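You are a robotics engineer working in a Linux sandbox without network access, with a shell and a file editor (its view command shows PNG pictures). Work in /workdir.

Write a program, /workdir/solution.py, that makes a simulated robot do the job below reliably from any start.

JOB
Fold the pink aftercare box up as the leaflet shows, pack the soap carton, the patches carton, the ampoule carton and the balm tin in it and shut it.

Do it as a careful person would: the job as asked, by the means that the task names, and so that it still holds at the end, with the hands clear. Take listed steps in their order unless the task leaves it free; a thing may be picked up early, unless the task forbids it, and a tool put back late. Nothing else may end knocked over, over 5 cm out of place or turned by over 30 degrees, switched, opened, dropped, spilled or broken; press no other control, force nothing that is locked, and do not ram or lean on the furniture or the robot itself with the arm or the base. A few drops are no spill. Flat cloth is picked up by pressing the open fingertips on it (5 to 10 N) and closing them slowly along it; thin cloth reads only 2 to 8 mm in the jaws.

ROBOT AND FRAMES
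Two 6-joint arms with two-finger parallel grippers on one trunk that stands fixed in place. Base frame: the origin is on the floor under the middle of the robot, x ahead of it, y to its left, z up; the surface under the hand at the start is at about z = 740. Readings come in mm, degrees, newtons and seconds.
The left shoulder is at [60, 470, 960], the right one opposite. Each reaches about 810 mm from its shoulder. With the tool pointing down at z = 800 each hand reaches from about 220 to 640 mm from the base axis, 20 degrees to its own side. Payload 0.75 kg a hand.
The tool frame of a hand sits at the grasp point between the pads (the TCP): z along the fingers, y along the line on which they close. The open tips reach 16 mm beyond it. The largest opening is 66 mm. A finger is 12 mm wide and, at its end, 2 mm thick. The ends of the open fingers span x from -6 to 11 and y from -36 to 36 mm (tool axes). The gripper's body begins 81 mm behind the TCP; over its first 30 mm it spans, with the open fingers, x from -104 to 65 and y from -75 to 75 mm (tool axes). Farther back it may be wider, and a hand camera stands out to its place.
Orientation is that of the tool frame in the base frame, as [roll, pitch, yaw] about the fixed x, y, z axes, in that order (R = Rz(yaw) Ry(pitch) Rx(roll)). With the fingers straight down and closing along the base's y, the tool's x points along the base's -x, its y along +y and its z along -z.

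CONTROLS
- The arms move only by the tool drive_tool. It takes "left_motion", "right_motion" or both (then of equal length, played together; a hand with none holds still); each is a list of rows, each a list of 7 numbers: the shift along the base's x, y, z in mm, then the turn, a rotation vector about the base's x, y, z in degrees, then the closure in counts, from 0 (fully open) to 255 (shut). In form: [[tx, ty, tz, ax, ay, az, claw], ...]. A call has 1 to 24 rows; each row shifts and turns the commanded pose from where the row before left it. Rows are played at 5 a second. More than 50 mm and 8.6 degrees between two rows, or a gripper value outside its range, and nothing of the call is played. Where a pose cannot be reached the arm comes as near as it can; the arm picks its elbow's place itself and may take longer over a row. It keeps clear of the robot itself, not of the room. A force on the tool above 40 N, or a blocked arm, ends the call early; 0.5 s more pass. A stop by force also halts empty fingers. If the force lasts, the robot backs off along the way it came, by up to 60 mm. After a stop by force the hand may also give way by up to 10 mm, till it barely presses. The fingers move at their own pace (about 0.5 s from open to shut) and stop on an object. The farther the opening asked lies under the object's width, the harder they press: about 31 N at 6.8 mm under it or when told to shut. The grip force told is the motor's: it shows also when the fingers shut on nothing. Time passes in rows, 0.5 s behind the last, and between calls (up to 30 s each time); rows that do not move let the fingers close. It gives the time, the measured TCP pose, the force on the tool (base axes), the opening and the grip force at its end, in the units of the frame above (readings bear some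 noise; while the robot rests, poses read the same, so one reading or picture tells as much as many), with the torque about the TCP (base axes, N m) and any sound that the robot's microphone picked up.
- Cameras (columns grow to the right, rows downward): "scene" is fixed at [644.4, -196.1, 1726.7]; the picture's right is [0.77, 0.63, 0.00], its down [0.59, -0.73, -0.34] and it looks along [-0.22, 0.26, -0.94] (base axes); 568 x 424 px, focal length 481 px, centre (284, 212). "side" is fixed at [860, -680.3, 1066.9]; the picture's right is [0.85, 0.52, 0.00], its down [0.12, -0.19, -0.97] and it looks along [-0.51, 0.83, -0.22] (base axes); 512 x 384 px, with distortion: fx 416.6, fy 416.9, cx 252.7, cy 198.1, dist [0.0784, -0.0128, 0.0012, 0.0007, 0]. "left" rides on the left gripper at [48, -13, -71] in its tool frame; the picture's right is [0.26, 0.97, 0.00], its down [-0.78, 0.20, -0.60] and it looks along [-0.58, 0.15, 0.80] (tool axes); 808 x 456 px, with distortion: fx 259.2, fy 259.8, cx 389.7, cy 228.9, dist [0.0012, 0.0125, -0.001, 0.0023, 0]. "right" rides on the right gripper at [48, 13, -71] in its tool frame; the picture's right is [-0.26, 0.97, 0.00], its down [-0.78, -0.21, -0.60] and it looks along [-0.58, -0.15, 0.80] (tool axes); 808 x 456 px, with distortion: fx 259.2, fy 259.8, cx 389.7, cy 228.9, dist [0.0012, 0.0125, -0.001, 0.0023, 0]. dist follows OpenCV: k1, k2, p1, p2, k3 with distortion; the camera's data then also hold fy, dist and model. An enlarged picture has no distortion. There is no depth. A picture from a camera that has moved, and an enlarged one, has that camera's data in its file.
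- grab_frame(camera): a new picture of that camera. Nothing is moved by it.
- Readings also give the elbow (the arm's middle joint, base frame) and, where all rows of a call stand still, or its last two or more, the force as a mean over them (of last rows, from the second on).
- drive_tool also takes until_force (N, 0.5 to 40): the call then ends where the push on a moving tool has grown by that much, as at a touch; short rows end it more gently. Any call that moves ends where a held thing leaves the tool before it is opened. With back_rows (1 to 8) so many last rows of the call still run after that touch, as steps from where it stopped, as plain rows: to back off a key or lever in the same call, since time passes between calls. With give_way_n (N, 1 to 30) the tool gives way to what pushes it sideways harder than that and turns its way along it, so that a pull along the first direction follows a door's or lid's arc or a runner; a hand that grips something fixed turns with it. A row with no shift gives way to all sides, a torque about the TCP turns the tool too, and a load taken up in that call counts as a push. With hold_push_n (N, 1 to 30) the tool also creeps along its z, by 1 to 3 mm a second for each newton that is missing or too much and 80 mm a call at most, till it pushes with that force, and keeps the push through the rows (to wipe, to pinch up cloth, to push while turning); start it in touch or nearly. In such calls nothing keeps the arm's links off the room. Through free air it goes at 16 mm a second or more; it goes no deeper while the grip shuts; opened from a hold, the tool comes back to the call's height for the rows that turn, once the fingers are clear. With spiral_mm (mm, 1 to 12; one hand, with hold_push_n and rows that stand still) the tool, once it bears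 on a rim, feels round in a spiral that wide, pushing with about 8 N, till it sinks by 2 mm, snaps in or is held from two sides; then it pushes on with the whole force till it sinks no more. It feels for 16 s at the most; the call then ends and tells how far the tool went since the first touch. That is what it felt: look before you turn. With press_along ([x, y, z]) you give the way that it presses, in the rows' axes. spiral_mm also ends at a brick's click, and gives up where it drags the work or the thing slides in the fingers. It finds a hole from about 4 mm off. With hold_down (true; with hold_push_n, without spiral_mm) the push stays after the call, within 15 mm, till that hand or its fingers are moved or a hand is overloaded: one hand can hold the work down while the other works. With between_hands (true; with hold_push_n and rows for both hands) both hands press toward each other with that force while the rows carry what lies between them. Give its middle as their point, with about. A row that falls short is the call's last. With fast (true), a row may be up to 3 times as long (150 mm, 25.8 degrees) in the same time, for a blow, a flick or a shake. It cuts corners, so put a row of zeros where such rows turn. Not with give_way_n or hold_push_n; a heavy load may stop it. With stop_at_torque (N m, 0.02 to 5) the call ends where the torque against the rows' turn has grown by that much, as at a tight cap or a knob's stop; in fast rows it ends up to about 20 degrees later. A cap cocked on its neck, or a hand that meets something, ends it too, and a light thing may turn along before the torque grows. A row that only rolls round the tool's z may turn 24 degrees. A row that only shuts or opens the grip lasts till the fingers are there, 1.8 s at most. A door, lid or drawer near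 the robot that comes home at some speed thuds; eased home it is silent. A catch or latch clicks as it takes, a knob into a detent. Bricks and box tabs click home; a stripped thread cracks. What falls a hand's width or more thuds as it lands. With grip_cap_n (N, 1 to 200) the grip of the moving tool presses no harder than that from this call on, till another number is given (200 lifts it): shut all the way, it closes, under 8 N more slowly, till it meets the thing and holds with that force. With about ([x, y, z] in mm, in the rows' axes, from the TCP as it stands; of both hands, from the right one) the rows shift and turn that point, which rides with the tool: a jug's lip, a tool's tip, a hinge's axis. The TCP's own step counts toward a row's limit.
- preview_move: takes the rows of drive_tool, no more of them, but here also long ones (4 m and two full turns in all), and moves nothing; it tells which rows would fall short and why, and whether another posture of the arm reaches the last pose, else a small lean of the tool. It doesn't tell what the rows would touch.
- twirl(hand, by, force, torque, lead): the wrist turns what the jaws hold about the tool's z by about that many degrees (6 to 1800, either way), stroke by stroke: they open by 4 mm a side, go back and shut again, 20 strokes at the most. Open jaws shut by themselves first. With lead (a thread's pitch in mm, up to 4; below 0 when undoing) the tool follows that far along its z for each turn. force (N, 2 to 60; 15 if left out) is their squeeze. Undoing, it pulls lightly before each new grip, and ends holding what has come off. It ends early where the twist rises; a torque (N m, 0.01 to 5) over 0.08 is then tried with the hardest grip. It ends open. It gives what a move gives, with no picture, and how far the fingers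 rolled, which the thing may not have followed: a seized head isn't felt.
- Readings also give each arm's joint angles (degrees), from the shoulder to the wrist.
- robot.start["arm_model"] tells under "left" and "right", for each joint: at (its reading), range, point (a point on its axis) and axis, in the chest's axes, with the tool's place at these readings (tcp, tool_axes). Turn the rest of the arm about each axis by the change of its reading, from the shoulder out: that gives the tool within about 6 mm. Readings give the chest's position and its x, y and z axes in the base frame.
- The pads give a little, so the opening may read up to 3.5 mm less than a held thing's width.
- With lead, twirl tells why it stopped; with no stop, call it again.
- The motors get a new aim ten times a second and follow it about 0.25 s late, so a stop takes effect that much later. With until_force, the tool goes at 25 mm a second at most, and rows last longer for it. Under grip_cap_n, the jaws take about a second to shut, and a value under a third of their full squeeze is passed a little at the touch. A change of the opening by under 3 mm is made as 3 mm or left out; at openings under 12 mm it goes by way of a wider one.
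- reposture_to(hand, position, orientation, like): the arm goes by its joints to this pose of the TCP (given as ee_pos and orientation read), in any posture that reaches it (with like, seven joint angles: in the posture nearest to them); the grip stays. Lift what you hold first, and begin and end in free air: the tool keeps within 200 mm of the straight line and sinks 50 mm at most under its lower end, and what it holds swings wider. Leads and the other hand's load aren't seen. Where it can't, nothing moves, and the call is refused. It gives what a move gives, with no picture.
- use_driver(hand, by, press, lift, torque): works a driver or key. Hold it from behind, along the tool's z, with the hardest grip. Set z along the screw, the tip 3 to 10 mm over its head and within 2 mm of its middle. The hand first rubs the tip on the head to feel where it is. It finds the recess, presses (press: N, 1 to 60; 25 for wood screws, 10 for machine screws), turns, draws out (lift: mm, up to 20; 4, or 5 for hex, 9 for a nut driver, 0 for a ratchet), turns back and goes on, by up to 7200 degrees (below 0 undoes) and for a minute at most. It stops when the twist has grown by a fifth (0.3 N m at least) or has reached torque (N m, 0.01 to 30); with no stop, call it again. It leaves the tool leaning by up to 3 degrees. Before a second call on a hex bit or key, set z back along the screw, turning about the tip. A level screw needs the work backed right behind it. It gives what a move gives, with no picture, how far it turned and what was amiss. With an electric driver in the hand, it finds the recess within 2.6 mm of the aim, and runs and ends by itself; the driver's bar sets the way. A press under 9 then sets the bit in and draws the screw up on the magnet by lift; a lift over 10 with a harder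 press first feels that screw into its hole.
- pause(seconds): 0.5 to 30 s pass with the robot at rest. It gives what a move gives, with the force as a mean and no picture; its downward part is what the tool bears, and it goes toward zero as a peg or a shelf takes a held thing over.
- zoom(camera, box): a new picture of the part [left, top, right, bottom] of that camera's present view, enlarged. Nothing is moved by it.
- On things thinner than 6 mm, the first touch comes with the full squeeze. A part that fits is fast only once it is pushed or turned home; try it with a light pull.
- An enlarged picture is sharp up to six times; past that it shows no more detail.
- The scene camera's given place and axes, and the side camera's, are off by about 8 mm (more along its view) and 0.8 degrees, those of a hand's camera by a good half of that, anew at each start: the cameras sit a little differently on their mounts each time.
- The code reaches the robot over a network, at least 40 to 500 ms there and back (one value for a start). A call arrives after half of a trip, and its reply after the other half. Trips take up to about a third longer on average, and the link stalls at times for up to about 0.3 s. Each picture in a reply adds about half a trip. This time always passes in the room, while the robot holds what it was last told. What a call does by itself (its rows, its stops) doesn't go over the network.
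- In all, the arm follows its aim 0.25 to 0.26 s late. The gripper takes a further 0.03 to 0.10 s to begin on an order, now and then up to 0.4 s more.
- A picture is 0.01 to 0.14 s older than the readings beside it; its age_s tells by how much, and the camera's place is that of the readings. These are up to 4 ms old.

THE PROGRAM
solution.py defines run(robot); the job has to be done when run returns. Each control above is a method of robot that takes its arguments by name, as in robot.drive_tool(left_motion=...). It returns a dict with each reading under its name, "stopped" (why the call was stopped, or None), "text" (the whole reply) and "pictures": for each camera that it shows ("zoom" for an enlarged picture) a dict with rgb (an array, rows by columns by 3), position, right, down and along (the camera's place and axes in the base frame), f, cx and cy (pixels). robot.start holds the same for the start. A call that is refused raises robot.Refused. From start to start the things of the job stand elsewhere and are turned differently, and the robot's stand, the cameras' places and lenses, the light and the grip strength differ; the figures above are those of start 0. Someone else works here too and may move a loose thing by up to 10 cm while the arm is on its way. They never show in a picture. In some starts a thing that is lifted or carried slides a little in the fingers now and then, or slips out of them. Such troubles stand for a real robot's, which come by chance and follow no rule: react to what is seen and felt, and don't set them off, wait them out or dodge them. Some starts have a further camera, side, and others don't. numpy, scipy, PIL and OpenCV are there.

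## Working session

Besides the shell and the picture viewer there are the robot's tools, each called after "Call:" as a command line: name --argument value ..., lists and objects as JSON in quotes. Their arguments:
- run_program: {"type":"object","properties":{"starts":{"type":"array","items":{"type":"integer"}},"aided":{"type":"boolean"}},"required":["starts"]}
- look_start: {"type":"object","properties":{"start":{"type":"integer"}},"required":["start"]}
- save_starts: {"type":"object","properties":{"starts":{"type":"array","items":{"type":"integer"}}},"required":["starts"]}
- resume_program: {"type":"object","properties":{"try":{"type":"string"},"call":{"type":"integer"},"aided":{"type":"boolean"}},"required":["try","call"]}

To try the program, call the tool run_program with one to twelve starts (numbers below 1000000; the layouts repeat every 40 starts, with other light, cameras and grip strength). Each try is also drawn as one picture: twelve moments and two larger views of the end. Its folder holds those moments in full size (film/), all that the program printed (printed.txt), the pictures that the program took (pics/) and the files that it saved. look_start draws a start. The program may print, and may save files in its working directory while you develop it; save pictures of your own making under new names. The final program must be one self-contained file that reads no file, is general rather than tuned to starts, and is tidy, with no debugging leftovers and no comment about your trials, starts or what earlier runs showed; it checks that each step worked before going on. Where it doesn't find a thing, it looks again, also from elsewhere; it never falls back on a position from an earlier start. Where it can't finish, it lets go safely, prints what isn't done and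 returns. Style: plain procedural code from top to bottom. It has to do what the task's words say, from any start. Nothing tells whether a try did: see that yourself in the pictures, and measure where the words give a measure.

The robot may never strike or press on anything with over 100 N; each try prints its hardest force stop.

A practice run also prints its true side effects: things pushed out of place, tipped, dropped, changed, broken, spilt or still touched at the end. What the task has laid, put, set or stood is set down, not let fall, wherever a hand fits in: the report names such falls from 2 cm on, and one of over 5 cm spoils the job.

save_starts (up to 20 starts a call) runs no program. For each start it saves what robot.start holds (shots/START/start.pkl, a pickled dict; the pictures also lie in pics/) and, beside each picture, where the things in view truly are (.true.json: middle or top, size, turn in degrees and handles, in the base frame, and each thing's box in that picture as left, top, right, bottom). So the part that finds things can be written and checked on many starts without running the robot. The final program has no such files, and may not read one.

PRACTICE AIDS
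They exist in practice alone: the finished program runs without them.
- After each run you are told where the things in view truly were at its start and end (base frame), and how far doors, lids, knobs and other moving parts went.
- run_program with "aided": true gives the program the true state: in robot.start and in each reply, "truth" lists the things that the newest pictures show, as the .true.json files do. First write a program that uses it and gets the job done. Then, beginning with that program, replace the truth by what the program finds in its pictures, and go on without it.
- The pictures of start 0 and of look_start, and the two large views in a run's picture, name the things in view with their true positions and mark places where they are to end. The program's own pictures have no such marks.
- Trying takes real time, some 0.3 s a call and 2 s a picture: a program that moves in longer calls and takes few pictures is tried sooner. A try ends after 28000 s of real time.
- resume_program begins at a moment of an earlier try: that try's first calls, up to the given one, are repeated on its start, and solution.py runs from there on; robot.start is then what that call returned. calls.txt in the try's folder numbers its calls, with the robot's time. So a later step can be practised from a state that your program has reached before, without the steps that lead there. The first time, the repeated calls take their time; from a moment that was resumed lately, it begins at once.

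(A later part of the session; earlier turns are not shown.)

Call:
run_program --starts '[93,94,95,96,97,98,99,100,101,102,103,104]' --aided false

```text
start 93: the program ran to its end; ended at 2066 s after 963 calls; force stops 0; side effects: none; picture: runs/096_start93/film.png
truly, at the start (base frame, mm): pink aftercare box middle [356.0, 116.0, 741.0], turned -48.0 degrees; soap carton middle [468.0, -81.0, 758.0], turned -48.0 degrees; pink aftercare box inside top [358.0, 117.0, 743.0], turned -48.0 degrees; patches carton middle [616.0, -83.0, 757.0], turned -48.0 degrees; ampoule carton middle [550.0, -8.0, 757.0], turned -48.0 degrees; balm tin middle [534.0, -156.0, 757.0], turned -48.0 degrees; pink aftercare box front wall middle [288.0, 54.0, 741.0], turned to -0.0 degrees (shut 90.0, open 0.0); pink aftercare box wall top middle [266.0, 35.0, 741.0], turned to -0.0 degrees (shut 90.0, open 0.0); pink aftercare box left side middle [281.0, 199.0, 741.0], turned to -0.0 degrees (shut 90.0, open 0.0); pink aftercare box back wall middle [425.0, 177.0, 741.0], turned to -0.0 degrees (shut 90.0, open 0.0); pink aftercare box right side middle [431.0, 32.0, 741.0], turned to -0.0 degrees (shut 90.0, open 0.0); pink aftercare box left front ear middle [213.0, 137.0, 741.0], turned to -0.0 degrees (shut 90.0, open 0.0); pink aftercare box inner wall middle [245.0, 16.0, 741.0], turned to -0.0 degrees (shut 90.0, open 0.0); pink aftercare box right front ear middle [362.0, -29.0, 741.0], turned to -0.0 degrees (shut 90.0, open 0.0); pink aftercare box left back ear middle [350.0, 260.0, 741.0], turned to 0.0 degrees (shut 90.0, open 0.0); pink aftercare box right back ear middle [499.0, 94.0, 741.0], turned to 0.0 degrees (shut 90.0, open 0.0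)
truly, at the end (base frame, mm): pink aftercare box middle [347.0, 55.0, 741.0], turned -41.0 degrees; soap carton middle [344.0, 101.0, 753.0], turned -42.0 degrees; pink aftercare box inside top [348.0, 57.0, 743.0], turned -41.0 degrees; patches carton middle [398.0, 53.0, 752.0], turned -41.0 degrees; ampoule carton middle [361.0, 15.0, 752.0], turned -40.0 degrees; balm tin middle [306.0, 61.0, 752.0], turned -33.0 degrees; pink aftercare box left back ear middle [345.0, 141.0, 767.0], turned to 89.5 degrees (shut 90.0, open 0.0); pink aftercare box left lid wing middle [288.0, 114.0, 771.0], turned to 88.0 degrees (shut 90.0, open 0.0); pink aftercare box left side middle [282.0, 113.0, 767.0], turned to 89.8 degrees (shut 90.0, open 0.0); pink aftercare box back wall middle [392.0, 106.0, 767.0], turned to 87.7 degrees (shut 90.0, open 0.0); pink aftercare box lid middle [352.0, 61.0, 790.0], turned to 94.9 degrees (shut 90.0, open 0.0); pink aftercare box right back ear middle [433.0, 65.0, 767.0], turned to 89.5 degrees (shut 90.0, open 0.0); pink aftercare box left front ear middle [262.0, 46.0, 767.0], turned to 89.6 degrees (shut 90.0, open 0.0); pink aftercare box right front ear middle [348.0, -30.0, 767.0], turned to 89.6 degrees (shut 90.0, open 0.0); pink aftercare box wall top middle [305.0, 8.0, 792.0], turned to 94.5 degrees (shut 90.0, open 0.0); pink aftercare box lid flap middle [310.0, 14.0, 766.0], turned to 83.3 degrees (shut 90.0, open 0.0)
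truly, parts that move: pink aftercare box front wall turns from 90 (shut) to 0 (open) degrees: -0 at the start, -0.1 to 90.7 on the way, 89.5 at the end; pink aftercare box wall top turns from 90 (shut) to 0 (open) degrees: -0 at the start, -0.2 to 94.5 on the way, 94.5 at the end; pink aftercare box left side turns from 90 (shut) to 0 (open) degrees: -0 at the start, -0 to 142.5 on the way, 89.8 at the end; pink aftercare box back wall turns from 90 (shut) to 0 (open) degrees: -0 at the start, -3.3 to 90.5 on the way, 87.7 at the end; pink aftercare box right side turns from 90 (shut) to 0 (open) degrees: -0 at the start, -0 to 138.2 on the way, 89.8 at the end; pink aftercare box left front ear turns from 90 (shut) to 0 (open) degrees: -0 at the start, -17.5 to 133.2 on the way, 89.6 at the end; pink aftercare box inner wall turns from 90 (shut) to 0 (open) degrees: -0 at the start, -0.1 to 123.3 on the way, 86 at the end; pink aftercare box right front ear turns from 90 (shut) to 0 (open) degrees: -0 at the start, -7.5 to 133.8 on the way, 89.6 at the end
Could not shut the lid: the lid does not stay shut

start 94: the program ran to its end; ended at 2504 s after 1287 calls; force stops 0; side effects: none; picture: runs/096_start94/film.png
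truly, at the start (base frame, mm): pink aftercare box middle [320.0, 116.0, 741.0], turned -22.0 degrees; soap carton middle [475.0, -48.0, 758.0], turned -54.0 degrees; pink aftercare box inside top [320.0, 117.0, 743.0], turned -22.0 degrees; patches carton middle [623.0, -64.0, 757.0], turned -54.0 degrees; ampoule carton middle [563.0, 17.0, 757.0], turned -54.0 degrees; balm tin middle [534.0, -129.0, 757.0], turned -54.0 degrees; pink aftercare box back wall middle [354.0, 201.0, 741.0], turned to -0.0 degrees (shut 90.0, open 0.0); pink aftercare box right side middle [424.0, 74.0, 741.0], turned to -0.0 degrees (shut 90.0, open 0.0); pink aftercare box front wall middle [285.0, 30.0, 741.0], turned to -0.0 degrees (shut 90.0, open 0.0); pink aftercare box left side middle [215.0, 158.0, 741.0], turned to -0.0 degrees (shut 90.0, open 0.0); pink aftercare box inner wall middle [264.0, -23.0, 741.0], turned to -0.0 degrees (shut 90.0, open 0.0); pink aftercare box right back ear middle [458.0, 159.0, 741.0], turned to 0.0 degrees (shut 90.0, open 0.0); pink aftercare box right front ear middle [389.0, -12.0, 741.0], turned to -0.0 degrees (shut 90.0, open 0.0); pink aftercare box left back ear middle [250.0, 243.0, 741.0], turned to 0.0 degrees (shut 90.0, open 0.0); pink aftercare box wall top middle [274.0, 3.0, 741.0], turned to -0.0 degrees (shut 90.0, open 0.0); pink aftercare box lid middle [386.0, 282.0, 741.0], turned to -0.0 degrees (shut 90.0, open 0.0)
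truly, at the end (base frame, mm): pink aftercare box middle [336.0, 48.0, 741.0], turned -43.0 degrees; soap carton middle [328.0, 91.0, 753.0], turned -44.0 degrees; pink aftercare box inside top [337.0, 49.0, 743.0], turned -43.0 degrees; patches carton middle [383.0, 45.0, 752.0], turned -43.0 degrees; ampoule carton middle [350.0, 6.0, 752.0], turned -41.0 degrees; balm tin middle [296.0, 48.0, 752.0], turned 20.0 degrees; pink aftercare box left back ear middle [336.0, 134.0, 767.0], turned to 89.5 degrees (shut 90.0, open 0.0); pink aftercare box left lid wing middle [279.0, 107.0, 770.0], turned to 90.9 degrees (shut 90.0, open 0.0); pink aftercare box left side middle [272.0, 106.0, 767.0], turned to 89.7 degrees (shut 90.0, open 0.0); pink aftercare box back wall middle [382.0, 97.0, 767.0], turned to 87.7 degrees (shut 90.0, open 0.0); pink aftercare box lid middle [341.0, 53.0, 789.0], turned to 95.1 degrees (shut 90.0, open 0.0); pink aftercare box right back ear middle [422.0, 55.0, 767.0], turned to 89.5 degrees (shut 90.0, open 0.0); pink aftercare box right front ear middle [335.0, -38.0, 767.0], turned to 89.6 degrees (shut 90.0, open 0.0); pink aftercare box left front ear middle [251.0, 40.0, 767.0], turned to 89.6 degrees (shut 90.0, open 0.0); pink aftercare box wall top middle [293.0, 1.0, 793.0], turned to 85.3 degrees (shut 90.0, open 0.0); pink aftercare box lid flap middle [298.0, 7.0, 765.0], turned to 83.2 degrees (shut 90.0, open 0.0)
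truly, parts that move: pink aftercare box back wall turns from 90 (shut) to 0 (open) degrees: -0 at the start, -1.9 to 90.5 on the way, 87.7 at the end; pink aftercare box right side turns from 90 (shut) to 0 (open) degrees: -0 at the start, -0 to 140.4 on the way, 89.7 at the end; pink aftercare box front wall turns from 90 (shut) to 0 (open) degrees: -0 at the start, -0.1 to 90.5 on the way, 89.5 at the end; pink aftercare box left side turns from 90 (shut) to 0 (open) degrees: -0 at the start, -0 to 142 on the way, 89.7 at the end; pink aftercare box inner wall turns from 90 (shut) to 0 (open) degrees: -0 at the start, -0 to 123.7 on the way, 95.2 at the end; pink aftercare box right back ear turns from 90 (shut) to 0 (open) degrees: 0 at the start, -12.1 to 146 on the way, 89.5 at the end; pink aftercare box right front ear turns from 90 (shut) to 0 (open) degrees: -0 at the start, -12.1 to 131.3 on the way, 89.6 at the end; pink aftercare box left back ear turns from 90 (shut) to 0 (open) degrees: 0 at the start, -16.1 to 147.8 on the way, 89.5 at the end
Could not pack the soap carton: the soap carton does not get into the box

start 95: the program ran to its end; ended at 1754 s after 844 calls; force stops 0; side effects: none; picture: runs/096_start95/film.png
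truly, at the start (base frame, mm): pink aftercare box middle [341.0, 141.0, 741.0], turned -80.0 degrees; soap carton middle [468.0, -56.0, 758.0], turned -66.0 degrees; pink aftercare box inside top [342.0, 141.0, 743.0], turned -80.0 degrees; patches carton middle [609.0, -102.0, 757.0], turned -66.0 degrees; ampoule carton middle [568.0, -11.0, 757.0], turned -66.0 degrees; balm tin middle [509.0, -147.0, 757.0], turned -66.0 degrees; pink aftercare box right front ear middle [269.0, 15.0, 741.0], turned to -0.0 degrees (shut 90.0, open 0.0); pink aftercare box right side middle [360.0, 30.0, 741.0], turned to -0.0 degrees (shut 90.0, open 0.0); pink aftercare box front wall middle [250.0, 125.0, 741.0], turned to -0.0 degrees (shut 90.0, open 0.0); pink aftercare box left side middle [322.0, 251.0, 741.0], turned to -0.0 degrees (shut 90.0, open 0.0); pink aftercare box wall top middle [221.0, 120.0, 741.0], turned to -0.0 degrees (shut 90.0, open 0.0); pink aftercare box back wall middle [432.0, 157.0, 741.0], turned to -0.0 degrees (shut 90.0, open 0.0); aftercare board middle [539.0, -79.0, 744.0], turned -66.0 degrees; pink aftercare box right back ear middle [450.0, 46.0, 741.0], turned to 0.0 degrees (shut 90.0, open 0.0); pink aftercare box left front ear middle [231.0, 236.0, 741.0], turned to -0.0 degrees (shut 90.0, open 0.0); pink aftercare box inner wall middle [193.0, 116.0, 741.0], turned to -0.0 degrees (shut 90.0, open 0.0)
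truly, at the end (base frame, mm): pink aftercare box middle [348.0, 51.0, 741.0], turned -42.0 degrees; soap carton middle [343.0, 96.0, 753.0], turned -43.0 degrees; pink aftercare box inside top [349.0, 53.0, 743.0], turned -42.0 degrees; patches carton middle [393.0, 50.0, 752.0], turned -43.0 degrees; ampoule carton middle [359.0, 15.0, 752.0], turned -41.0 degrees; balm tin middle [308.0, 57.0, 752.0], turned -53.0 degrees; pink aftercare box left back ear middle [348.0, 138.0, 767.0], turned to 89.4 degrees (shut 90.0, open 0.0); pink aftercare box left lid wing middle [290.0, 110.0, 773.0], turned to 87.9 degrees (shut 90.0, open 0.0); pink aftercare box left side middle [284.0, 110.0, 767.0], turned to 89.7 degrees (shut 90.0, open 0.0); pink aftercare box back wall middle [394.0, 102.0, 767.0], turned to 87.5 degrees (shut 90.0, open 0.0); pink aftercare box lid middle [353.0, 57.0, 792.0], turned to 93.1 degrees (shut 90.0, open 0.0); pink aftercare box right front ear middle [348.0, -34.0, 767.0], turned to 89.6 degrees (shut 90.0, open 0.0); pink aftercare box right back ear middle [434.0, 59.0, 767.0], turned to 89.4 degrees (shut 90.0, open 0.0); pink aftercare box left front ear middle [263.0, 43.0, 767.0], turned to 89.6 degrees (shut 90.0, open 0.0); pink aftercare box wall top middle [306.0, 4.0, 792.0], turned to 93.5 degrees (shut 90.0, open 0.0); pink aftercare box lid flap middle [311.0, 10.0, 770.0], turned to 85.3 degrees (shut 90.0, open 0.0)
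truly, parts that move: pink aftercare box right front ear turns from 90 (shut) to 0 (open) degrees: -0 at the start, -10.8 to 133.9 on the way, 89.6 at the end; pink aftercare box right side turns from 90 (shut) to 0 (open) degrees: -0 at the start, -0 to 139.7 on the way, 89.7 at the end; pink aftercare box front wall turns from 90 (shut) to 0 (open) degrees: -0 at the start, -0.1 to 90.5 on the way, 89.5 at the end; pink aftercare box left side turns from 90 (shut) to 0 (open) degrees: -0 at the start, -0 to 141.4 on the way, 89.7 at the end; pink aftercare box wall top turns from 90 (shut) to 0 (open) degrees: -0 at the start, -0 to 93.6 on the way, 93.5 at the end; pink aftercare box back wall turns from 90 (shut) to 0 (open) degrees: -0 at the start, -3.4 to 90.5 on the way, 87.5 at the end; pink aftercare box right back ear turns from 90 (shut) to 0 (open) degrees: 0 at the start, -10.8 to 142.9 on the way, 89.4 at the end; pink aftercare box left front ear turns from 90 (shut) to 0 (open) degrees: -0 at the start, -14.2 to 131.5 on the way, 89.6 at the end
Could not crease the wings: the box is not to be seen from near

start 96: the program ran to its end; ended at 1855 s after 879 calls; force stops 0; side effects: none; picture: runs/096_start96/film.png
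truly, at the start (base frame, mm): pink aftercare box middle [357.0, 135.0, 741.0], turned -55.0 degrees; soap carton middle [478.0, -84.0, 758.0], turned -40.0 degrees; pink aftercare box inside top [359.0, 136.0, 743.0], turned -55.0 degrees; patches carton middle [625.0, -65.0, 757.0], turned -40.0 degrees; ampoule carton middle [549.0, 0.0, 757.0], turned -40.0 degrees; balm tin middle [554.0, -149.0, 757.0], turned -40.0 degrees; pink aftercare box right front ear middle [347.0, -10.0, 741.0], turned to -0.0 degrees (shut 90.0, open 0.0); pink aftercare box front wall middle [282.0, 82.0, 741.0], turned to -0.0 degrees (shut 90.0, open 0.0); pink aftercare box wall top middle [258.0, 65.0, 741.0], turned to -0.0 degrees (shut 90.0, open 0.0); pink aftercare box left side middle [293.0, 227.0, 741.0], turned to -0.0 degrees (shut 90.0, open 0.0); pink aftercare box right side middle [422.0, 44.0, 741.0], turned to -0.0 degrees (shut 90.0, open 0.0); pink aftercare box back wall middle [433.0, 188.0, 741.0], turned to -0.0 degrees (shut 90.0, open 0.0); pink aftercare box inner wall middle [235.0, 49.0, 741.0], turned to -0.0 degrees (shut 90.0, open 0.0); pink aftercare box left front ear middle [217.0, 173.0, 741.0], turned to -0.0 degrees (shut 90.0, open 0.0); pink aftercare box left back ear middle [368.0, 280.0, 741.0], turned to 0.0 degrees (shut 90.0, open 0.0); pink aftercare box right back ear middle [497.0, 97.0, 741.0], turned to 0.0 degrees (shut 90.0, open 0.0)
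truly, at the end (base frame, mm): pink aftercare box middle [346.0, 54.0, 741.0], turned -42.0 degrees; soap carton middle [341.0, 96.0, 753.0], turned -42.0 degrees; pink aftercare box inside top [347.0, 55.0, 743.0], turned -42.0 degrees; patches carton middle [398.0, 51.0, 752.0], turned -36.0 degrees; ampoule carton middle [361.0, 14.0, 752.0], turned -41.0 degrees; balm tin middle [305.0, 60.0, 752.0], turned -28.0 degrees; pink aftercare box left back ear middle [345.0, 140.0, 767.0], turned to 89.4 degrees (shut 90.0, open 0.0); pink aftercare box left lid wing middle [288.0, 111.0, 773.0], turned to 91.7 degrees (shut 90.0, open 0.0); pink aftercare box left side middle [281.0, 112.0, 767.0], turned to 89.6 degrees (shut 90.0, open 0.0); pink aftercare box back wall middle [391.0, 104.0, 767.0], turned to 87.6 degrees (shut 90.0, open 0.0); pink aftercare box lid middle [350.0, 59.0, 792.0], turned to 93.2 degrees (shut 90.0, open 0.0); pink aftercare box right back ear middle [431.0, 62.0, 767.0], turned to 89.4 degrees (shut 90.0, open 0.0); pink aftercare box left front ear middle [261.0, 45.0, 767.0], turned to 89.6 degrees (shut 90.0, open 0.0); pink aftercare box right front ear middle [346.0, -32.0, 767.0], turned to 89.6 degrees (shut 90.0, open 0.0); pink aftercare box wall top middle [303.0, 6.0, 792.0], turned to 92.1 degrees (shut 90.0, open 0.0); pink aftercare box lid flap middle [309.0, 13.0, 770.0], turned to 86.5 degrees (shut 90.0, open 0.0)
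truly, parts that move: pink aftercare box right front ear turns from 90 (shut) to 0 (open) degrees: -0 at the start, -14.5 to 134.8 on the way, 89.6 at the end; pink aftercare box front wall turns from 90 (shut) to 0 (open) degrees: -0 at the start, -0.1 to 91.6 on the way, 89.4 at the end; pink aftercare box wall top turns from 90 (shut) to 0 (open) degrees: -0 at the start, -0.1 to 93.4 on the way, 92.1 at the end; pink aftercare box left side turns from 90 (shut) to 0 (open) degrees: -0 at the start, -0 to 142.3 on the way, 89.6 at the end; pink aftercare box right side turns from 90 (shut) to 0 (open) degrees: -0 at the start, -0 to 144 on the way, 89.6 at the end; pink aftercare box back wall turns from 90 (shut) to 0 (open) degrees: -0 at the start, -2.4 to 90.5 on the way, 87.6 at the end; pink aftercare box inner wall turns from 90 (shut) to 0 (open) degrees: -0 at the start, -0 to 123.5 on the way, 87.1 at the end; pink aftercare box left front ear turns from 90 (shut) to 0 (open) degrees: -0 at the start, -11 to 133.1 on the way, 89.6 at the end

start 97: the program ran to its end; ended at 1965 s after 863 calls; force stops 0; side effects: none; picture: runs/096_start97/film.png
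truly, at the start (base frame, mm): pink aftercare box middle [360.0, 121.0, 741.0], turned -67.0 degrees; soap carton middle [450.0, -100.0, 758.0], turned -43.0 degrees; pink aftercare box inside top [362.0, 122.0, 743.0], turned -67.0 degrees; patches carton middle [598.0, -88.0, 757.0], turned -43.0 degrees; ampoule carton middle [525.0, -19.0, 757.0], turned -43.0 degrees; balm tin middle [523.0, -168.0, 757.0], turned -43.0 degrees; pink aftercare box front wall middle [275.0, 85.0, 741.0], turned to -0.0 degrees (shut 90.0, open 0.0); pink aftercare box wall top middle [248.0, 74.0, 741.0], turned to -0.0 degrees (shut 90.0, open 0.0); aftercare board middle [524.0, -94.0, 744.0], turned -43.0 degrees; pink aftercare box inner wall middle [222.0, 63.0, 741.0], turned to -0.0 degrees (shut 90.0, open 0.0); pink aftercare box right front ear middle [318.0, -18.0, 741.0], turned to -0.0 degrees (shut 90.0, open 0.0); pink aftercare box left front ear middle [231.0, 189.0, 741.0], turned to -0.0 degrees (shut 90.0, open 0.0); pink aftercare box right side middle [403.0, 18.0, 741.0], turned to -0.0 degrees (shut 90.0, open 0.0); pink aftercare box left side middle [317.0, 224.0, 741.0], turned to -0.0 degrees (shut 90.0, open 0.0); pink aftercare box back wall middle [445.0, 157.0, 741.0], turned to -0.0 degrees (shut 90.0, open 0.0); pink aftercare box left back ear middle [401.0, 260.0, 741.0], turned to 0.0 degrees (shut 90.0, open 0.0)
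truly, at the end (base frame, mm): pink aftercare box middle [351.0, 58.0, 741.0], turned -42.0 degrees; soap carton middle [347.0, 103.0, 753.0], turned -42.0 degrees; pink aftercare box inside top [352.0, 59.0, 743.0], turned -42.0 degrees; patches carton middle [401.0, 60.0, 752.0], turned -43.0 degrees; ampoule carton middle [368.0, 20.0, 752.0], turned -41.0 degrees; balm tin middle [309.0, 62.0, 752.0], turned -30.0 degrees; pink aftercare box left back ear middle [350.0, 144.0, 767.0], turned to 89.4 degrees (shut 90.0, open 0.0); pink aftercare box left lid wing middle [293.0, 116.0, 773.0], turned to 90.6 degrees (shut 90.0, open 0.0); pink aftercare box left side middle [287.0, 116.0, 767.0], turned to 89.7 degrees (shut 90.0, open 0.0); pink aftercare box back wall middle [396.0, 108.0, 767.0], turned to 87.5 degrees (shut 90.0, open 0.0); pink aftercare box lid middle [356.0, 63.0, 792.0], turned to 93.0 degrees (shut 90.0, open 0.0); pink aftercare box right back ear middle [437.0, 66.0, 767.0], turned to 89.4 degrees (shut 90.0, open 0.0); pink aftercare box left front ear middle [266.0, 49.0, 767.0], turned to 89.6 degrees (shut 90.0, open 0.0); pink aftercare box right front ear middle [351.0, -27.0, 767.0], turned to 89.6 degrees (shut 90.0, open 0.0); pink aftercare box wall top middle [308.0, 11.0, 792.0], turned to 93.6 degrees (shut 90.0, open 0.0); pink aftercare box lid flap middle [314.0, 17.0, 770.0], turned to 85.6 degrees (shut 90.0, open 0.0)
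truly, parts that move: pink aftercare box front wall turns from 90 (shut) to 0 (open) degrees: -0 at the start, -0.1 to 90.9 on the way, 89.5 at the end; pink aftercare box wall top turns from 90 (shut) to 0 (open) degrees: -0 at the start, -0.2 to 93.9 on the way, 93.6 at the end; pink aftercare box inner wall turns from 90 (shut) to 0 (open) degrees: -0 at the start, -0.1 to 122.6 on the way, 86.6 at the end; pink aftercare box right front ear turns from 90 (shut) to 0 (open) degrees: -0 at the start, -14.3 to 135.1 on the way, 89.6 at the end; pink aftercare box left front ear turns from 90 (shut) to 0 (open) degrees: -0 at the start, -14.2 to 133.2 on the way, 89.6 at the end; pink aftercare box right side turns from 90 (shut) to 0 (open) degrees: -0 at the start, -0 to 141.5 on the way, 89.7 at the end; pink aftercare box left side turns from 90 (shut) to 0 (open) degrees: -0 at the start, -0 to 141.4 on the way, 89.7 at the end; pink aftercare box back wall turns from 90 (shut) to 0 (open) degrees: -0 at the start, -2.2 to 90.5 on the way, 87.5 at the end

start 98: the program ran to its end; ended at 1786 s after 844 calls; force stops 0; side effects: none; picture: runs/096_start98/film.png
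truly, at the start (base frame, mm): pink aftercare box middle [315.0, 150.0, 741.0], turned -64.0 degrees; soap carton middle [452.0, -86.0, 758.0], turned -45.0 degrees; pink aftercare box inside top [317.0, 150.0, 743.0], turned -64.0 degrees; patches carton middle [601.0, -78.0, 757.0], turned -45.0 degrees; ampoule carton middle [530.0, -8.0, 757.0], turned -45.0 degrees; balm tin middle [523.0, -156.0, 757.0], turned -45.0 degrees; pink aftercare box back wall middle [398.0, 190.0, 741.0], turned to -0.0 degrees (shut 90.0, open 0.0); pink aftercare box front wall middle [232.0, 109.0, 741.0], turned to -0.0 degrees (shut 90.0, open 0.0); pink aftercare box right side middle [364.0, 49.0, 741.0], turned to -0.0 degrees (shut 90.0, open 0.0); pink aftercare box wall top middle [206.0, 97.0, 741.0], turned to -0.0 degrees (shut 90.0, open 0.0); pink aftercare box left side middle [266.0, 251.0, 741.0], turned to -0.0 degrees (shut 90.0, open 0.0); pink aftercare box right back ear middle [447.0, 89.0, 741.0], turned to 0.0 degrees (shut 90.0, open 0.0); pink aftercare box right front ear middle [281.0, 8.0, 741.0], turned to -0.0 degrees (shut 90.0, open 0.0); pink aftercare box inner wall middle [181.0, 84.0, 741.0], turned to -0.0 degrees (shut 90.0, open 0.0); pink aftercare box left back ear middle [349.0, 290.0, 741.0], turned to 0.0 degrees (shut 90.0, open 0.0); pink aftercare box left front ear middle [183.0, 210.0, 741.0], turned to -0.0 degrees (shut 90.0, open 0.0)
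truly, at the end (base frame, mm): pink aftercare box middle [335.0, 52.0, 741.0], turned -42.0 degrees; soap carton middle [331.0, 95.0, 753.0], turned -42.0 degrees; pink aftercare box inside top [336.0, 53.0, 743.0], turned -42.0 degrees; patches carton middle [387.0, 47.0, 752.0], turned -44.0 degrees; ampoule carton middle [353.0, 11.0, 752.0], turned -42.0 degrees; balm tin middle [295.0, 59.0, 752.0], turned -32.0 degrees; pink aftercare box left back ear middle [334.0, 138.0, 767.0], turned to 89.5 degrees (shut 90.0, open 0.0); pink aftercare box left lid wing middle [277.0, 110.0, 773.0], turned to 88.9 degrees (shut 90.0, open 0.0); pink aftercare box left side middle [271.0, 110.0, 767.0], turned to 89.8 degrees (shut 90.0, open 0.0); pink aftercare box back wall middle [380.0, 102.0, 767.0], turned to 87.5 degrees (shut 90.0, open 0.0); pink aftercare box lid middle [340.0, 57.0, 792.0], turned to 93.0 degrees (shut 90.0, open 0.0); pink aftercare box right back ear middle [420.0, 60.0, 767.0], turned to 89.4 degrees (shut 90.0, open 0.0); pink aftercare box right front ear middle [335.0, -34.0, 767.0], turned to 89.6 degrees (shut 90.0, open 0.0); pink aftercare box left front ear middle [250.0, 43.0, 767.0], turned to 89.6 degrees (shut 90.0, open 0.0); pink aftercare box wall top middle [292.0, 5.0, 792.0], turned to 92.7 degrees (shut 90.0, open 0.0); pink aftercare box lid flap middle [298.0, 11.0, 770.0], turned to 86.7 degrees (shut 90.0, open 0.0)
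truly, parts that move: pink aftercare box back wall turns from 90 (shut) to 0 (open) degrees: -0 at the start, -3.3 to 90.5 on the way, 87.5 at the end; pink aftercare box front wall turns from 90 (shut) to 0 (open) degrees: -0 at the start, -0.1 to 90.6 on the way, 89.5 at the end; pink aftercare box right side turns from 90 (shut) to 0 (open) degrees: -0 at the start, -0 to 139.9 on the way, 89.7 at the end; pink aftercare box wall top turns from 90 (shut) to 0 (open) degrees: -0 at the start, -0.5 to 94 on the way, 92.7 at the end; pink aftercare box left side turns from 90 (shut) to 0 (open) degrees: -0 at the start, -0 to 142 on the way, 89.8 at the end; pink aftercare box right back ear turns from 90 (shut) to 0 (open) degrees: 0 at the start, -11.1 to 147 on the way, 89.4 at the end; pink aftercare box right front ear turns from 90 (shut) to 0 (open) degrees: -0 at the start, -11.1 to 136 on the way, 89.6 at the end; pink aftercare box inner wall turns from 90 (shut) to 0 (open) degrees: -0 at the start, -0.1 to 136.1 on the way, 86.5 at the end

start 99: the program ran to its end; ended at 1748 s after 833 calls; force stops 0; side effects: none; picture: runs/096_start99/film.png
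truly, at the start (base frame, mm): pink aftercare box middle [367.0, 133.0, 741.0], turned -46.0 degrees; soap carton middle [457.0, -101.0, 758.0], turned -43.0 degrees; pink aftercare box inside top [368.0, 134.0, 743.0], turned -46.0 degrees; patches carton middle [605.0, -89.0, 757.0], turned -43.0 degrees; ampoule carton middle [533.0, -20.0, 757.0], turned -43.0 degrees; balm tin middle [530.0, -169.0, 757.0], turned -43.0 degrees; pink aftercare box front wall middle [300.0, 69.0, 741.0], turned to -0.0 degrees (shut 90.0, open 0.0); pink aftercare box left side middle [290.0, 214.0, 741.0], turned to -0.0 degrees (shut 90.0, open 0.0); pink aftercare box wall top middle [279.0, 49.0, 741.0], turned to -0.0 degrees (shut 90.0, open 0.0); pink aftercare box left front ear middle [223.0, 150.0, 741.0], turned to -0.0 degrees (shut 90.0, open 0.0); pink aftercare box back wall middle [434.0, 196.0, 741.0], turned to -0.0 degrees (shut 90.0, open 0.0); pink aftercare box inner wall middle [259.0, 30.0, 741.0], turned to -0.0 degrees (shut 90.0, open 0.0); pink aftercare box left back ear middle [357.0, 277.0, 741.0], turned to 0.0 degrees (shut 90.0, open 0.0); pink aftercare box right side middle [444.0, 52.0, 741.0], turned to -0.0 degrees (shut 90.0, open 0.0); pink aftercare box right front ear middle [377.0, -12.0, 741.0], turned to -0.0 degrees (shut 90.0, open 0.0); aftercare board middle [531.0, -95.0, 744.0], turned -43.0 degrees
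truly, at the end (base frame, mm): pink aftercare box middle [339.0, 48.0, 741.0], turned -39.0 degrees; soap carton middle [333.0, 93.0, 753.0], turned -40.0 degrees; pink aftercare box inside top [340.0, 49.0, 743.0], turned -39.0 degrees; patches carton middle [386.0, 43.0, 752.0], turned -39.0 degrees; ampoule carton middle [353.0, 8.0, 752.0], turned -39.0 degrees; balm tin middle [298.0, 51.0, 752.0], turned -27.0 degrees; pink aftercare box left back ear middle [334.0, 134.0, 767.0], turned to 89.4 degrees (shut 90.0, open 0.0); pink aftercare box left lid wing middle [278.0, 103.0, 773.0], turned to 90.4 degrees (shut 90.0, open 0.0); pink aftercare box left side middle [272.0, 102.0, 767.0], turned to 89.6 degrees (shut 90.0, open 0.0); pink aftercare box back wall middle [382.0, 100.0, 767.0], turned to 87.5 degrees (shut 90.0, open 0.0); pink aftercare box lid middle [344.0, 53.0, 792.0], turned to 92.7 degrees (shut 90.0, open 0.0); pink aftercare box right back ear middle [424.0, 61.0, 767.0], turned to 89.4 degrees (shut 90.0, open 0.0); pink aftercare box right front ear middle [344.0, -38.0, 767.0], turned to 89.6 degrees (shut 90.0, open 0.0); pink aftercare box left front ear middle [255.0, 35.0, 767.0], turned to 89.6 degrees (shut 90.0, open 0.0); pink aftercare box wall top middle [299.0, -2.0, 793.0], turned to 86.3 degrees (shut 90.0, open 0.0); pink aftercare box lid flap middle [304.0, 5.0, 771.0], turned to 86.2 degrees (shut 90.0, open 0.0)
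truly, parts that move: pink aftercare box front wall turns from 90 (shut) to 0 (open) degrees: -0 at the start, -0.2 to 90.5 on the way, 89.5 at the end; pink aftercare box left side turns from 90 (shut) to 0 (open) degrees: -0 at the start, -0 to 141.4 on the way, 89.6 at the end; pink aftercare box wall top turns from 90 (shut) to 0 (open) degrees: -0 at the start, -0.4 to 86.7 on the way, 86.3 at the end; pink aftercare box left front ear turns from 90 (shut) to 0 (open) degrees: -0 at the start, -14.3 to 130.9 on the way, 89.6 at the end; pink aftercare box back wall turns from 90 (shut) to 0 (open) degrees: -0 at the start, -6.6 to 90.5 on the way, 87.5 at the end; pink aftercare box inner wall turns from 90 (shut) to 0 (open) degrees: -0 at the start, -0 to 123.2 on the way, 93.7 at the end; pink aftercare box left back ear turns from 90 (shut) to 0 (open) degrees: 0 at the start, -14.2 to 144.4 on the way, 89.4 at the end; pink aftercare box right side turns from 90 (shut) to 0 (open) degrees: -0 at the start, -0 to 140.2 on the way, 89.6 at the end

start 100: the program ran to its end; ended at 1880 s after 827 calls; force stops 0; side effects: none; picture: runs/096_start100/film.png
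truly, at the start (base frame, mm): pink aftercare box middle [322.0, 142.0, 741.0], turned -19.0 degrees; soap carton middle [475.0, -45.0, 758.0], turned -53.0 degrees; pink aftercare box inside top [322.0, 143.0, 743.0], turned -19.0 degrees; patches carton middle [623.0, -60.0, 757.0], turned -53.0 degrees; ampoule carton middle [563.0, 20.0, 757.0], turned -53.0 degrees; balm tin middle [534.0, -126.0, 757.0], turned -53.0 degrees; pink aftercare box inner wall middle [273.0, 0.0, 741.0], turned to 0.0 degrees (shut 90.0, open 0.0); pink aftercare box right front ear middle [397.0, 18.0, 741.0], turned to -0.0 degrees (shut 90.0, open 0.0); pink aftercare box wall top middle [282.0, 27.0, 741.0], turned to -0.0 degrees (shut 90.0, open 0.0); pink aftercare box front wall middle [292.0, 55.0, 741.0], turned to -0.0 degrees (shut 90.0, open 0.0); aftercare board middle [549.0, -53.0, 744.0], turned -53.0 degrees; pink aftercare box back wall middle [352.0, 229.0, 741.0], turned to -0.0 degrees (shut 90.0, open 0.0); pink aftercare box right side middle [428.0, 105.0, 741.0], turned to -0.0 degrees (shut 90.0, open 0.0); pink aftercare box left side middle [216.0, 179.0, 741.0], turned to -0.0 degrees (shut 90.0, open 0.0); pink aftercare box left front ear middle [186.0, 91.0, 741.0], turned to -0.0 degrees (shut 90.0, open 0.0); pink aftercare box right back ear middle [458.0, 192.0, 741.0], turned to 0.0 degrees (shut 90.0, open 0.0)
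truly, at the end (base frame, mm): pink aftercare box middle [340.0, 48.0, 741.0], turned -43.0 degrees; soap carton middle [337.0, 91.0, 753.0], turned -44.0 degrees; pink aftercare box inside top [341.0, 49.0, 743.0], turned -43.0 degrees; patches carton middle [387.0, 42.0, 752.0], turned -44.0 degrees; ampoule carton middle [353.0, 7.0, 752.0], turned -43.0 degrees; balm tin middle [300.0, 56.0, 752.0], turned -42.0 degrees; pink aftercare box left back ear middle [341.0, 134.0, 767.0], turned to 89.4 degrees (shut 90.0, open 0.0); pink aftercare box left lid wing middle [283.0, 107.0, 773.0], turned to 90.3 degrees (shut 90.0, open 0.0); pink aftercare box left side middle [277.0, 107.0, 767.0], turned to 89.6 degrees (shut 90.0, open 0.0); pink aftercare box back wall middle [386.0, 97.0, 767.0], turned to 87.5 degrees (shut 90.0, open 0.0); pink aftercare box lid middle [345.0, 53.0, 792.0], turned to 93.1 degrees (shut 90.0, open 0.0); pink aftercare box right front ear middle [338.0, -38.0, 767.0], turned to 89.6 degrees (shut 90.0, open 0.0); pink aftercare box right back ear middle [426.0, 54.0, 767.0], turned to 89.4 degrees (shut 90.0, open 0.0); pink aftercare box left front ear middle [255.0, 41.0, 767.0], turned to 89.6 degrees (shut 90.0, open 0.0); pink aftercare box wall top middle [296.0, 2.0, 792.0], turned to 92.9 degrees (shut 90.0, open 0.0); pink aftercare box lid flap middle [302.0, 7.0, 770.0], turned to 85.6 degrees (shut 90.0, open 0.0)
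truly, parts that move: pink aftercare box inner wall turns from 90 (shut) to 0 (open) degrees: 0 at the start, 0 to 123.7 on the way, 87.3 at the end; pink aftercare box right front ear turns from 90 (shut) to 0 (open) degrees: -0 at the start, -21.8 to 133.1 on the way, 89.6 at the end; pink aftercare box wall top turns from 90 (shut) to 0 (open) degrees: -0 at the start, -0.3 to 93.1 on the way, 92.9 at the end; pink aftercare box front wall turns from 90 (shut) to 0 (open) degrees: -0 at the start, -0.2 to 90.6 on the way, 89.5 at the end; pink aftercare box back wall turns from 90 (shut) to 0 (open) degrees: -0 at the start, -3.4 to 90.5 on the way, 87.5 at the end; pink aftercare box right side turns from 90 (shut) to 0 (open) degrees: -0 at the start, -0 to 144.1 on the way, 89.6 at the end; pink aftercare box left side turns from 90 (shut) to 0 (open) degrees: -0 at the start, -0 to 142.1 on the way, 89.6 at the end; pink aftercare box left front ear turns from 90 (shut) to 0 (open) degrees: -0 at the start, -16.5 to 137.6 on the way, 89.6 at the end
Trying again: the balm tin has slipped out of the fingers

start 101: the program ran to its end; ended at 1985 s after 856 calls; force stops 0; side effects: none; picture: runs/096_start101/film.png
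truly, at the start (base frame, mm): pink aftercare box middle [334.0, 142.0, 741.0], turned -44.0 degrees; soap carton middle [465.0, -54.0, 758.0], turned -66.0 degrees; pink aftercare box inside top [335.0, 143.0, 743.0], turned -44.0 degrees; patches carton middle [606.0, -100.0, 757.0], turned -66.0 degrees; ampoule carton middle [565.0, -9.0, 757.0], turned -66.0 degrees; balm tin middle [506.0, -145.0, 757.0], turned -66.0 degrees; pink aftercare box front wall middle [270.0, 75.0, 741.0], turned to -0.0 degrees (shut 90.0, open 0.0); pink aftercare box wall top middle [250.0, 55.0, 741.0], turned to -0.0 degrees (shut 90.0, open 0.0); pink aftercare box inner wall middle [230.0, 34.0, 741.0], turned to -0.0 degrees (shut 90.0, open 0.0); pink aftercare box left front ear middle [189.0, 153.0, 741.0], turned to -0.0 degrees (shut 90.0, open 0.0); pink aftercare box left side middle [253.0, 220.0, 741.0], turned to -0.0 degrees (shut 90.0, open 0.0); pink aftercare box right front ear middle [351.0, -2.0, 741.0], turned to -0.0 degrees (shut 90.0, open 0.0); pink aftercare box right side middle [415.0, 65.0, 741.0], turned to -0.0 degrees (shut 90.0, open 0.0); pink aftercare box back wall middle [397.0, 209.0, 741.0], turned to -0.0 degrees (shut 90.0, open 0.0); pink aftercare box left back ear middle [316.0, 286.0, 741.0], turned to 0.0 degrees (shut 90.0, open 0.0); pink aftercare box right back ear middle [478.0, 131.0, 741.0], turned to 0.0 degrees (shut 90.0, open 0.0)
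truly, at the end (base frame, mm): pink aftercare box middle [339.0, 48.0, 741.0], turned -42.0 degrees; soap carton middle [330.0, 95.0, 753.0], turned -42.0 degrees; pink aftercare box inside top [340.0, 50.0, 743.0], turned -42.0 degrees; patches carton middle [384.0, 47.0, 752.0], turned -41.0 degrees; ampoule carton middle [352.0, 11.0, 752.0], turned -41.0 degrees; balm tin middle [299.0, 55.0, 752.0], turned -53.0 degrees; pink aftercare box left back ear middle [338.0, 134.0, 767.0], turned to 89.4 degrees (shut 90.0, open 0.0); pink aftercare box left lid wing middle [281.0, 107.0, 773.0], turned to 88.6 degrees (shut 90.0, open 0.0); pink aftercare box left side middle [275.0, 106.0, 767.0], turned to 89.6 degrees (shut 90.0, open 0.0); pink aftercare box back wall middle [384.0, 99.0, 767.0], turned to 87.5 degrees (shut 90.0, open 0.0); pink aftercare box lid middle [344.0, 54.0, 792.0], turned to 93.0 degrees (shut 90.0, open 0.0); pink aftercare box right back ear middle [425.0, 57.0, 767.0], turned to 89.4 degrees (shut 90.0, open 0.0); pink aftercare box right front ear middle [339.0, -37.0, 767.0], turned to 89.6 degrees (shut 90.0, open 0.0); pink aftercare box left front ear middle [254.0, 40.0, 767.0], turned to 89.6 degrees (shut 90.0, open 0.0); pink aftercare box wall top middle [297.0, 1.0, 792.0], turned to 92.2 degrees (shut 90.0, open 0.0); pink aftercare box lid flap middle [302.0, 7.0, 770.0], turned to 86.1 degrees (shut 90.0, open 0.0)
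truly, parts that move: pink aftercare box front wall turns from 90 (shut) to 0 (open) degrees: -0 at the start, -0.1 to 92.7 on the way, 89.5 at the end; pink aftercare box wall top turns from 90 (shut) to 0 (open) degrees: -0 at the start, -0.1 to 93 on the way, 92.2 at the end; pink aftercare box inner wall turns from 90 (shut) to 0 (open) degrees: -0 at the start, -0 to 122.5 on the way, 87.5 at the end; pink aftercare box left front ear turns from 90 (shut) to 0 (open) degrees: -0 at the start, -1 to 131.2 on the way, 89.6 at the end; pink aftercare box left side turns from 90 (shut) to 0 (open) degrees: -0 at the start, -0 to 134.7 on the way, 89.6 at the end; pink aftercare box right front ear turns from 90 (shut) to 0 (open) degrees: -0 at the start, -24.9 to 134.4 on the way, 89.6 at the end; pink aftercare box right side turns from 90 (shut) to 0 (open) degrees: -0 at the start, -0 to 145.2 on the way, 89.6 at the end; pink aftercare box back wall turns from 90 (shut) to 0 (open) degrees: -0 at the start, -2 to 90.5 on the way, 87.5 at the end

start 102: the program ran to its end; ended at 1900 s after 879 calls; force stops 0; side effects: none; picture: runs/096_start102/film.png
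truly, at the start (base frame, mm): pink aftercare box middle [315.0, 140.0, 741.0], turned -63.0 degrees; soap carton middle [481.0, -87.0, 758.0], turned -51.0 degrees; pink aftercare box inside top [316.0, 140.0, 743.0], turned -63.0 degrees; patches carton middle [629.0, -96.0, 757.0], turned -51.0 degrees; ampoule carton middle [566.0, -18.0, 757.0], turned -51.0 degrees; balm tin middle [543.0, -165.0, 757.0], turned -51.0 degrees; pink aftercare box right front ear middle [284.0, -2.0, 741.0], turned to -0.0 degrees (shut 90.0, open 0.0); pink aftercare box right side middle [366.0, 40.0, 741.0], turned to -0.0 degrees (shut 90.0, open 0.0); aftercare board middle [555.0, -91.0, 744.0], turned -51.0 degrees; pink aftercare box right back ear middle [448.0, 82.0, 741.0], turned to 0.0 degrees (shut 90.0, open 0.0); pink aftercare box front wall middle [233.0, 97.0, 741.0], turned to -0.0 degrees (shut 90.0, open 0.0); pink aftercare box wall top middle [207.0, 84.0, 741.0], turned to -0.0 degrees (shut 90.0, open 0.0); pink aftercare box inner wall middle [182.0, 71.0, 741.0], turned to -0.0 degrees (shut 90.0, open 0.0); pink aftercare box left front ear middle [181.0, 196.0, 741.0], turned to -0.0 degrees (shut 90.0, open 0.0); pink aftercare box left side middle [263.0, 239.0, 741.0], turned to -0.0 degrees (shut 90.0, open 0.0); pink aftercare box back wall middle [397.0, 182.0, 741.0], turned to -0.0 degrees (shut 90.0, open 0.0)
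truly, at the end (base frame, mm): pink aftercare box middle [347.0, 55.0, 741.0], turned -43.0 degrees; soap carton middle [342.0, 99.0, 753.0], turned -43.0 degrees; pink aftercare box inside top [348.0, 57.0, 743.0], turned -43.0 degrees; patches carton middle [394.0, 47.0, 752.0], turned -44.0 degrees; ampoule carton middle [359.0, 14.0, 752.0], turned -42.0 degrees; balm tin middle [308.0, 65.0, 752.0], turned -35.0 degrees; pink aftercare box left back ear middle [347.0, 141.0, 767.0], turned to 89.4 degrees (shut 90.0, open 0.0); pink aftercare box left lid wing middle [289.0, 114.0, 773.0], turned to 88.7 degrees (shut 90.0, open 0.0); pink aftercare box left side middle [283.0, 114.0, 767.0], turned to 89.6 degrees (shut 90.0, open 0.0); pink aftercare box back wall middle [393.0, 105.0, 767.0], turned to 87.6 degrees (shut 90.0, open 0.0); pink aftercare box lid middle [352.0, 60.0, 792.0], turned to 93.3 degrees (shut 90.0, open 0.0); pink aftercare box right back ear middle [432.0, 63.0, 767.0], turned to 89.4 degrees (shut 90.0, open 0.0); pink aftercare box left front ear middle [262.0, 47.0, 767.0], turned to 89.6 degrees (shut 90.0, open 0.0); pink aftercare box wall top middle [304.0, 8.0, 793.0], turned to 87.7 degrees (shut 90.0, open 0.0); pink aftercare box right front ear middle [346.0, -30.0, 767.0], turned to 89.6 degrees (shut 90.0, open 0.0); pink aftercare box lid flap middle [309.0, 14.0, 770.0], turned to 85.9 degrees (shut 90.0, open 0.0)
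truly, parts that move: pink aftercare box right front ear turns from 90 (shut) to 0 (open) degrees: -0 at the start, -19.2 to 133.8 on the way, 89.6 at the end; pink aftercare box right side turns from 90 (shut) to 0 (open) degrees: -0 at the start, -0 to 143.1 on the way, 89.6 at the end; pink aftercare box right back ear turns from 90 (shut) to 0 (open) degrees: 0 at the start, -19.2 to 148.1 on the way, 89.4 at the end; pink aftercare box front wall turns from 90 (shut) to 0 (open) degrees: -0 at the start, -0.1 to 90.5 on the way, 89.5 at the end; pink aftercare box wall top turns from 90 (shut) to 0 (open) degrees: -0 at the start, -1.5 to 88.2 on the way, 87.7 at the end; pink aftercare box inner wall turns from 90 (shut) to 0 (open) degrees: -0 at the start, -0.1 to 121.9 on the way, 92.1 at the end; pink aftercare box left front ear turns from 90 (shut) to 0 (open) degrees: -0 at the start, -15.8 to 133.4 on the way, 89.6 at the end; pink aftercare box left side turns from 90 (shut) to 0 (open) degrees: -0 at the start, -0 to 141.8 on the way, 89.6 at the end
Could not roll the front wall in: the far finger has caught on the edge of the inner wall

start 103: the program ran to its end; ended at 1708 s after 842 calls; force stops 0; side effects: none; picture: runs/096_start103/film.png
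truly, at the start (base frame, mm): pink aftercare box middle [345.0, 94.0, 741.0], turned -71.0 degrees; soap carton middle [463.0, -67.0, 758.0], turned -65.0 degrees; pink aftercare box inside top [347.0, 95.0, 743.0], turned -71.0 degrees; patches carton middle [605.0, -111.0, 757.0], turned -65.0 degrees; ampoule carton middle [562.0, -21.0, 757.0], turned -65.0 degrees; balm tin middle [505.0, -158.0, 757.0], turned -65.0 degrees; pink aftercare box left back ear middle [395.0, 230.0, 741.0], turned to 0.0 degrees (shut 90.0, open 0.0); pink aftercare box back wall middle [432.0, 125.0, 741.0], turned to -0.0 degrees (shut 90.0, open 0.0); pink aftercare box left side middle [308.0, 200.0, 741.0], turned to -0.0 degrees (shut 90.0, open 0.0); pink aftercare box left lid wing middle [484.0, 250.0, 741.0], turned to 0.0 degrees (shut 90.0, open 0.0); pink aftercare box lid middle [515.0, 154.0, 741.0], turned to -0.0 degrees (shut 90.0, open 0.0); pink aftercare box left front ear middle [221.0, 169.0, 741.0], turned to -0.0 degrees (shut 90.0, open 0.0); pink aftercare box front wall middle [258.0, 64.0, 741.0], turned to -0.0 degrees (shut 90.0, open 0.0); pink aftercare box right back ear middle [469.0, 19.0, 741.0], turned to 0.0 degrees (shut 90.0, open 0.0); pink aftercare box right side middle [383.0, -12.0, 741.0], turned to -0.0 degrees (shut 90.0, open 0.0); pink aftercare box wall top middle [231.0, 54.0, 741.0], turned to -0.0 degrees (shut 90.0, open 0.0)
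truly, at the end (base frame, mm): pink aftercare box middle [352.0, 55.0, 741.0], turned -42.0 degrees; soap carton middle [347.0, 101.0, 753.0], turned -43.0 degrees; pink aftercare box inside top [353.0, 57.0, 743.0], turned -42.0 degrees; patches carton middle [402.0, 50.0, 752.0], turned -43.0 degrees; ampoule carton middle [367.0, 14.0, 752.0], turned -42.0 degrees; balm tin middle [313.0, 63.0, 752.0], turned -51.0 degrees; pink aftercare box left back ear middle [352.0, 141.0, 767.0], turned to 89.5 degrees (shut 90.0, open 0.0); pink aftercare box left lid wing middle [295.0, 114.0, 772.0], turned to 89.5 degrees (shut 90.0, open 0.0); pink aftercare box left side middle [288.0, 114.0, 767.0], turned to 89.7 degrees (shut 90.0, open 0.0); pink aftercare box back wall middle [398.0, 105.0, 767.0], turned to 87.6 degrees (shut 90.0, open 0.0); pink aftercare box lid middle [357.0, 61.0, 791.0], turned to 93.8 degrees (shut 90.0, open 0.0); pink aftercare box right back ear middle [438.0, 63.0, 767.0], turned to 89.5 degrees (shut 90.0, open 0.0); pink aftercare box left front ear middle [267.0, 47.0, 767.0], turned to 89.6 degrees (shut 90.0, open 0.0); pink aftercare box wall top middle [309.0, 9.0, 792.0], turned to 94.2 degrees (shut 90.0, open 0.0); pink aftercare box right front ear middle [352.0, -30.0, 767.0], turned to 89.6 degrees (shut 90.0, open 0.0); pink aftercare box lid flap middle [315.0, 14.0, 768.0], turned to 84.5 degrees (shut 90.0, open 0.0)
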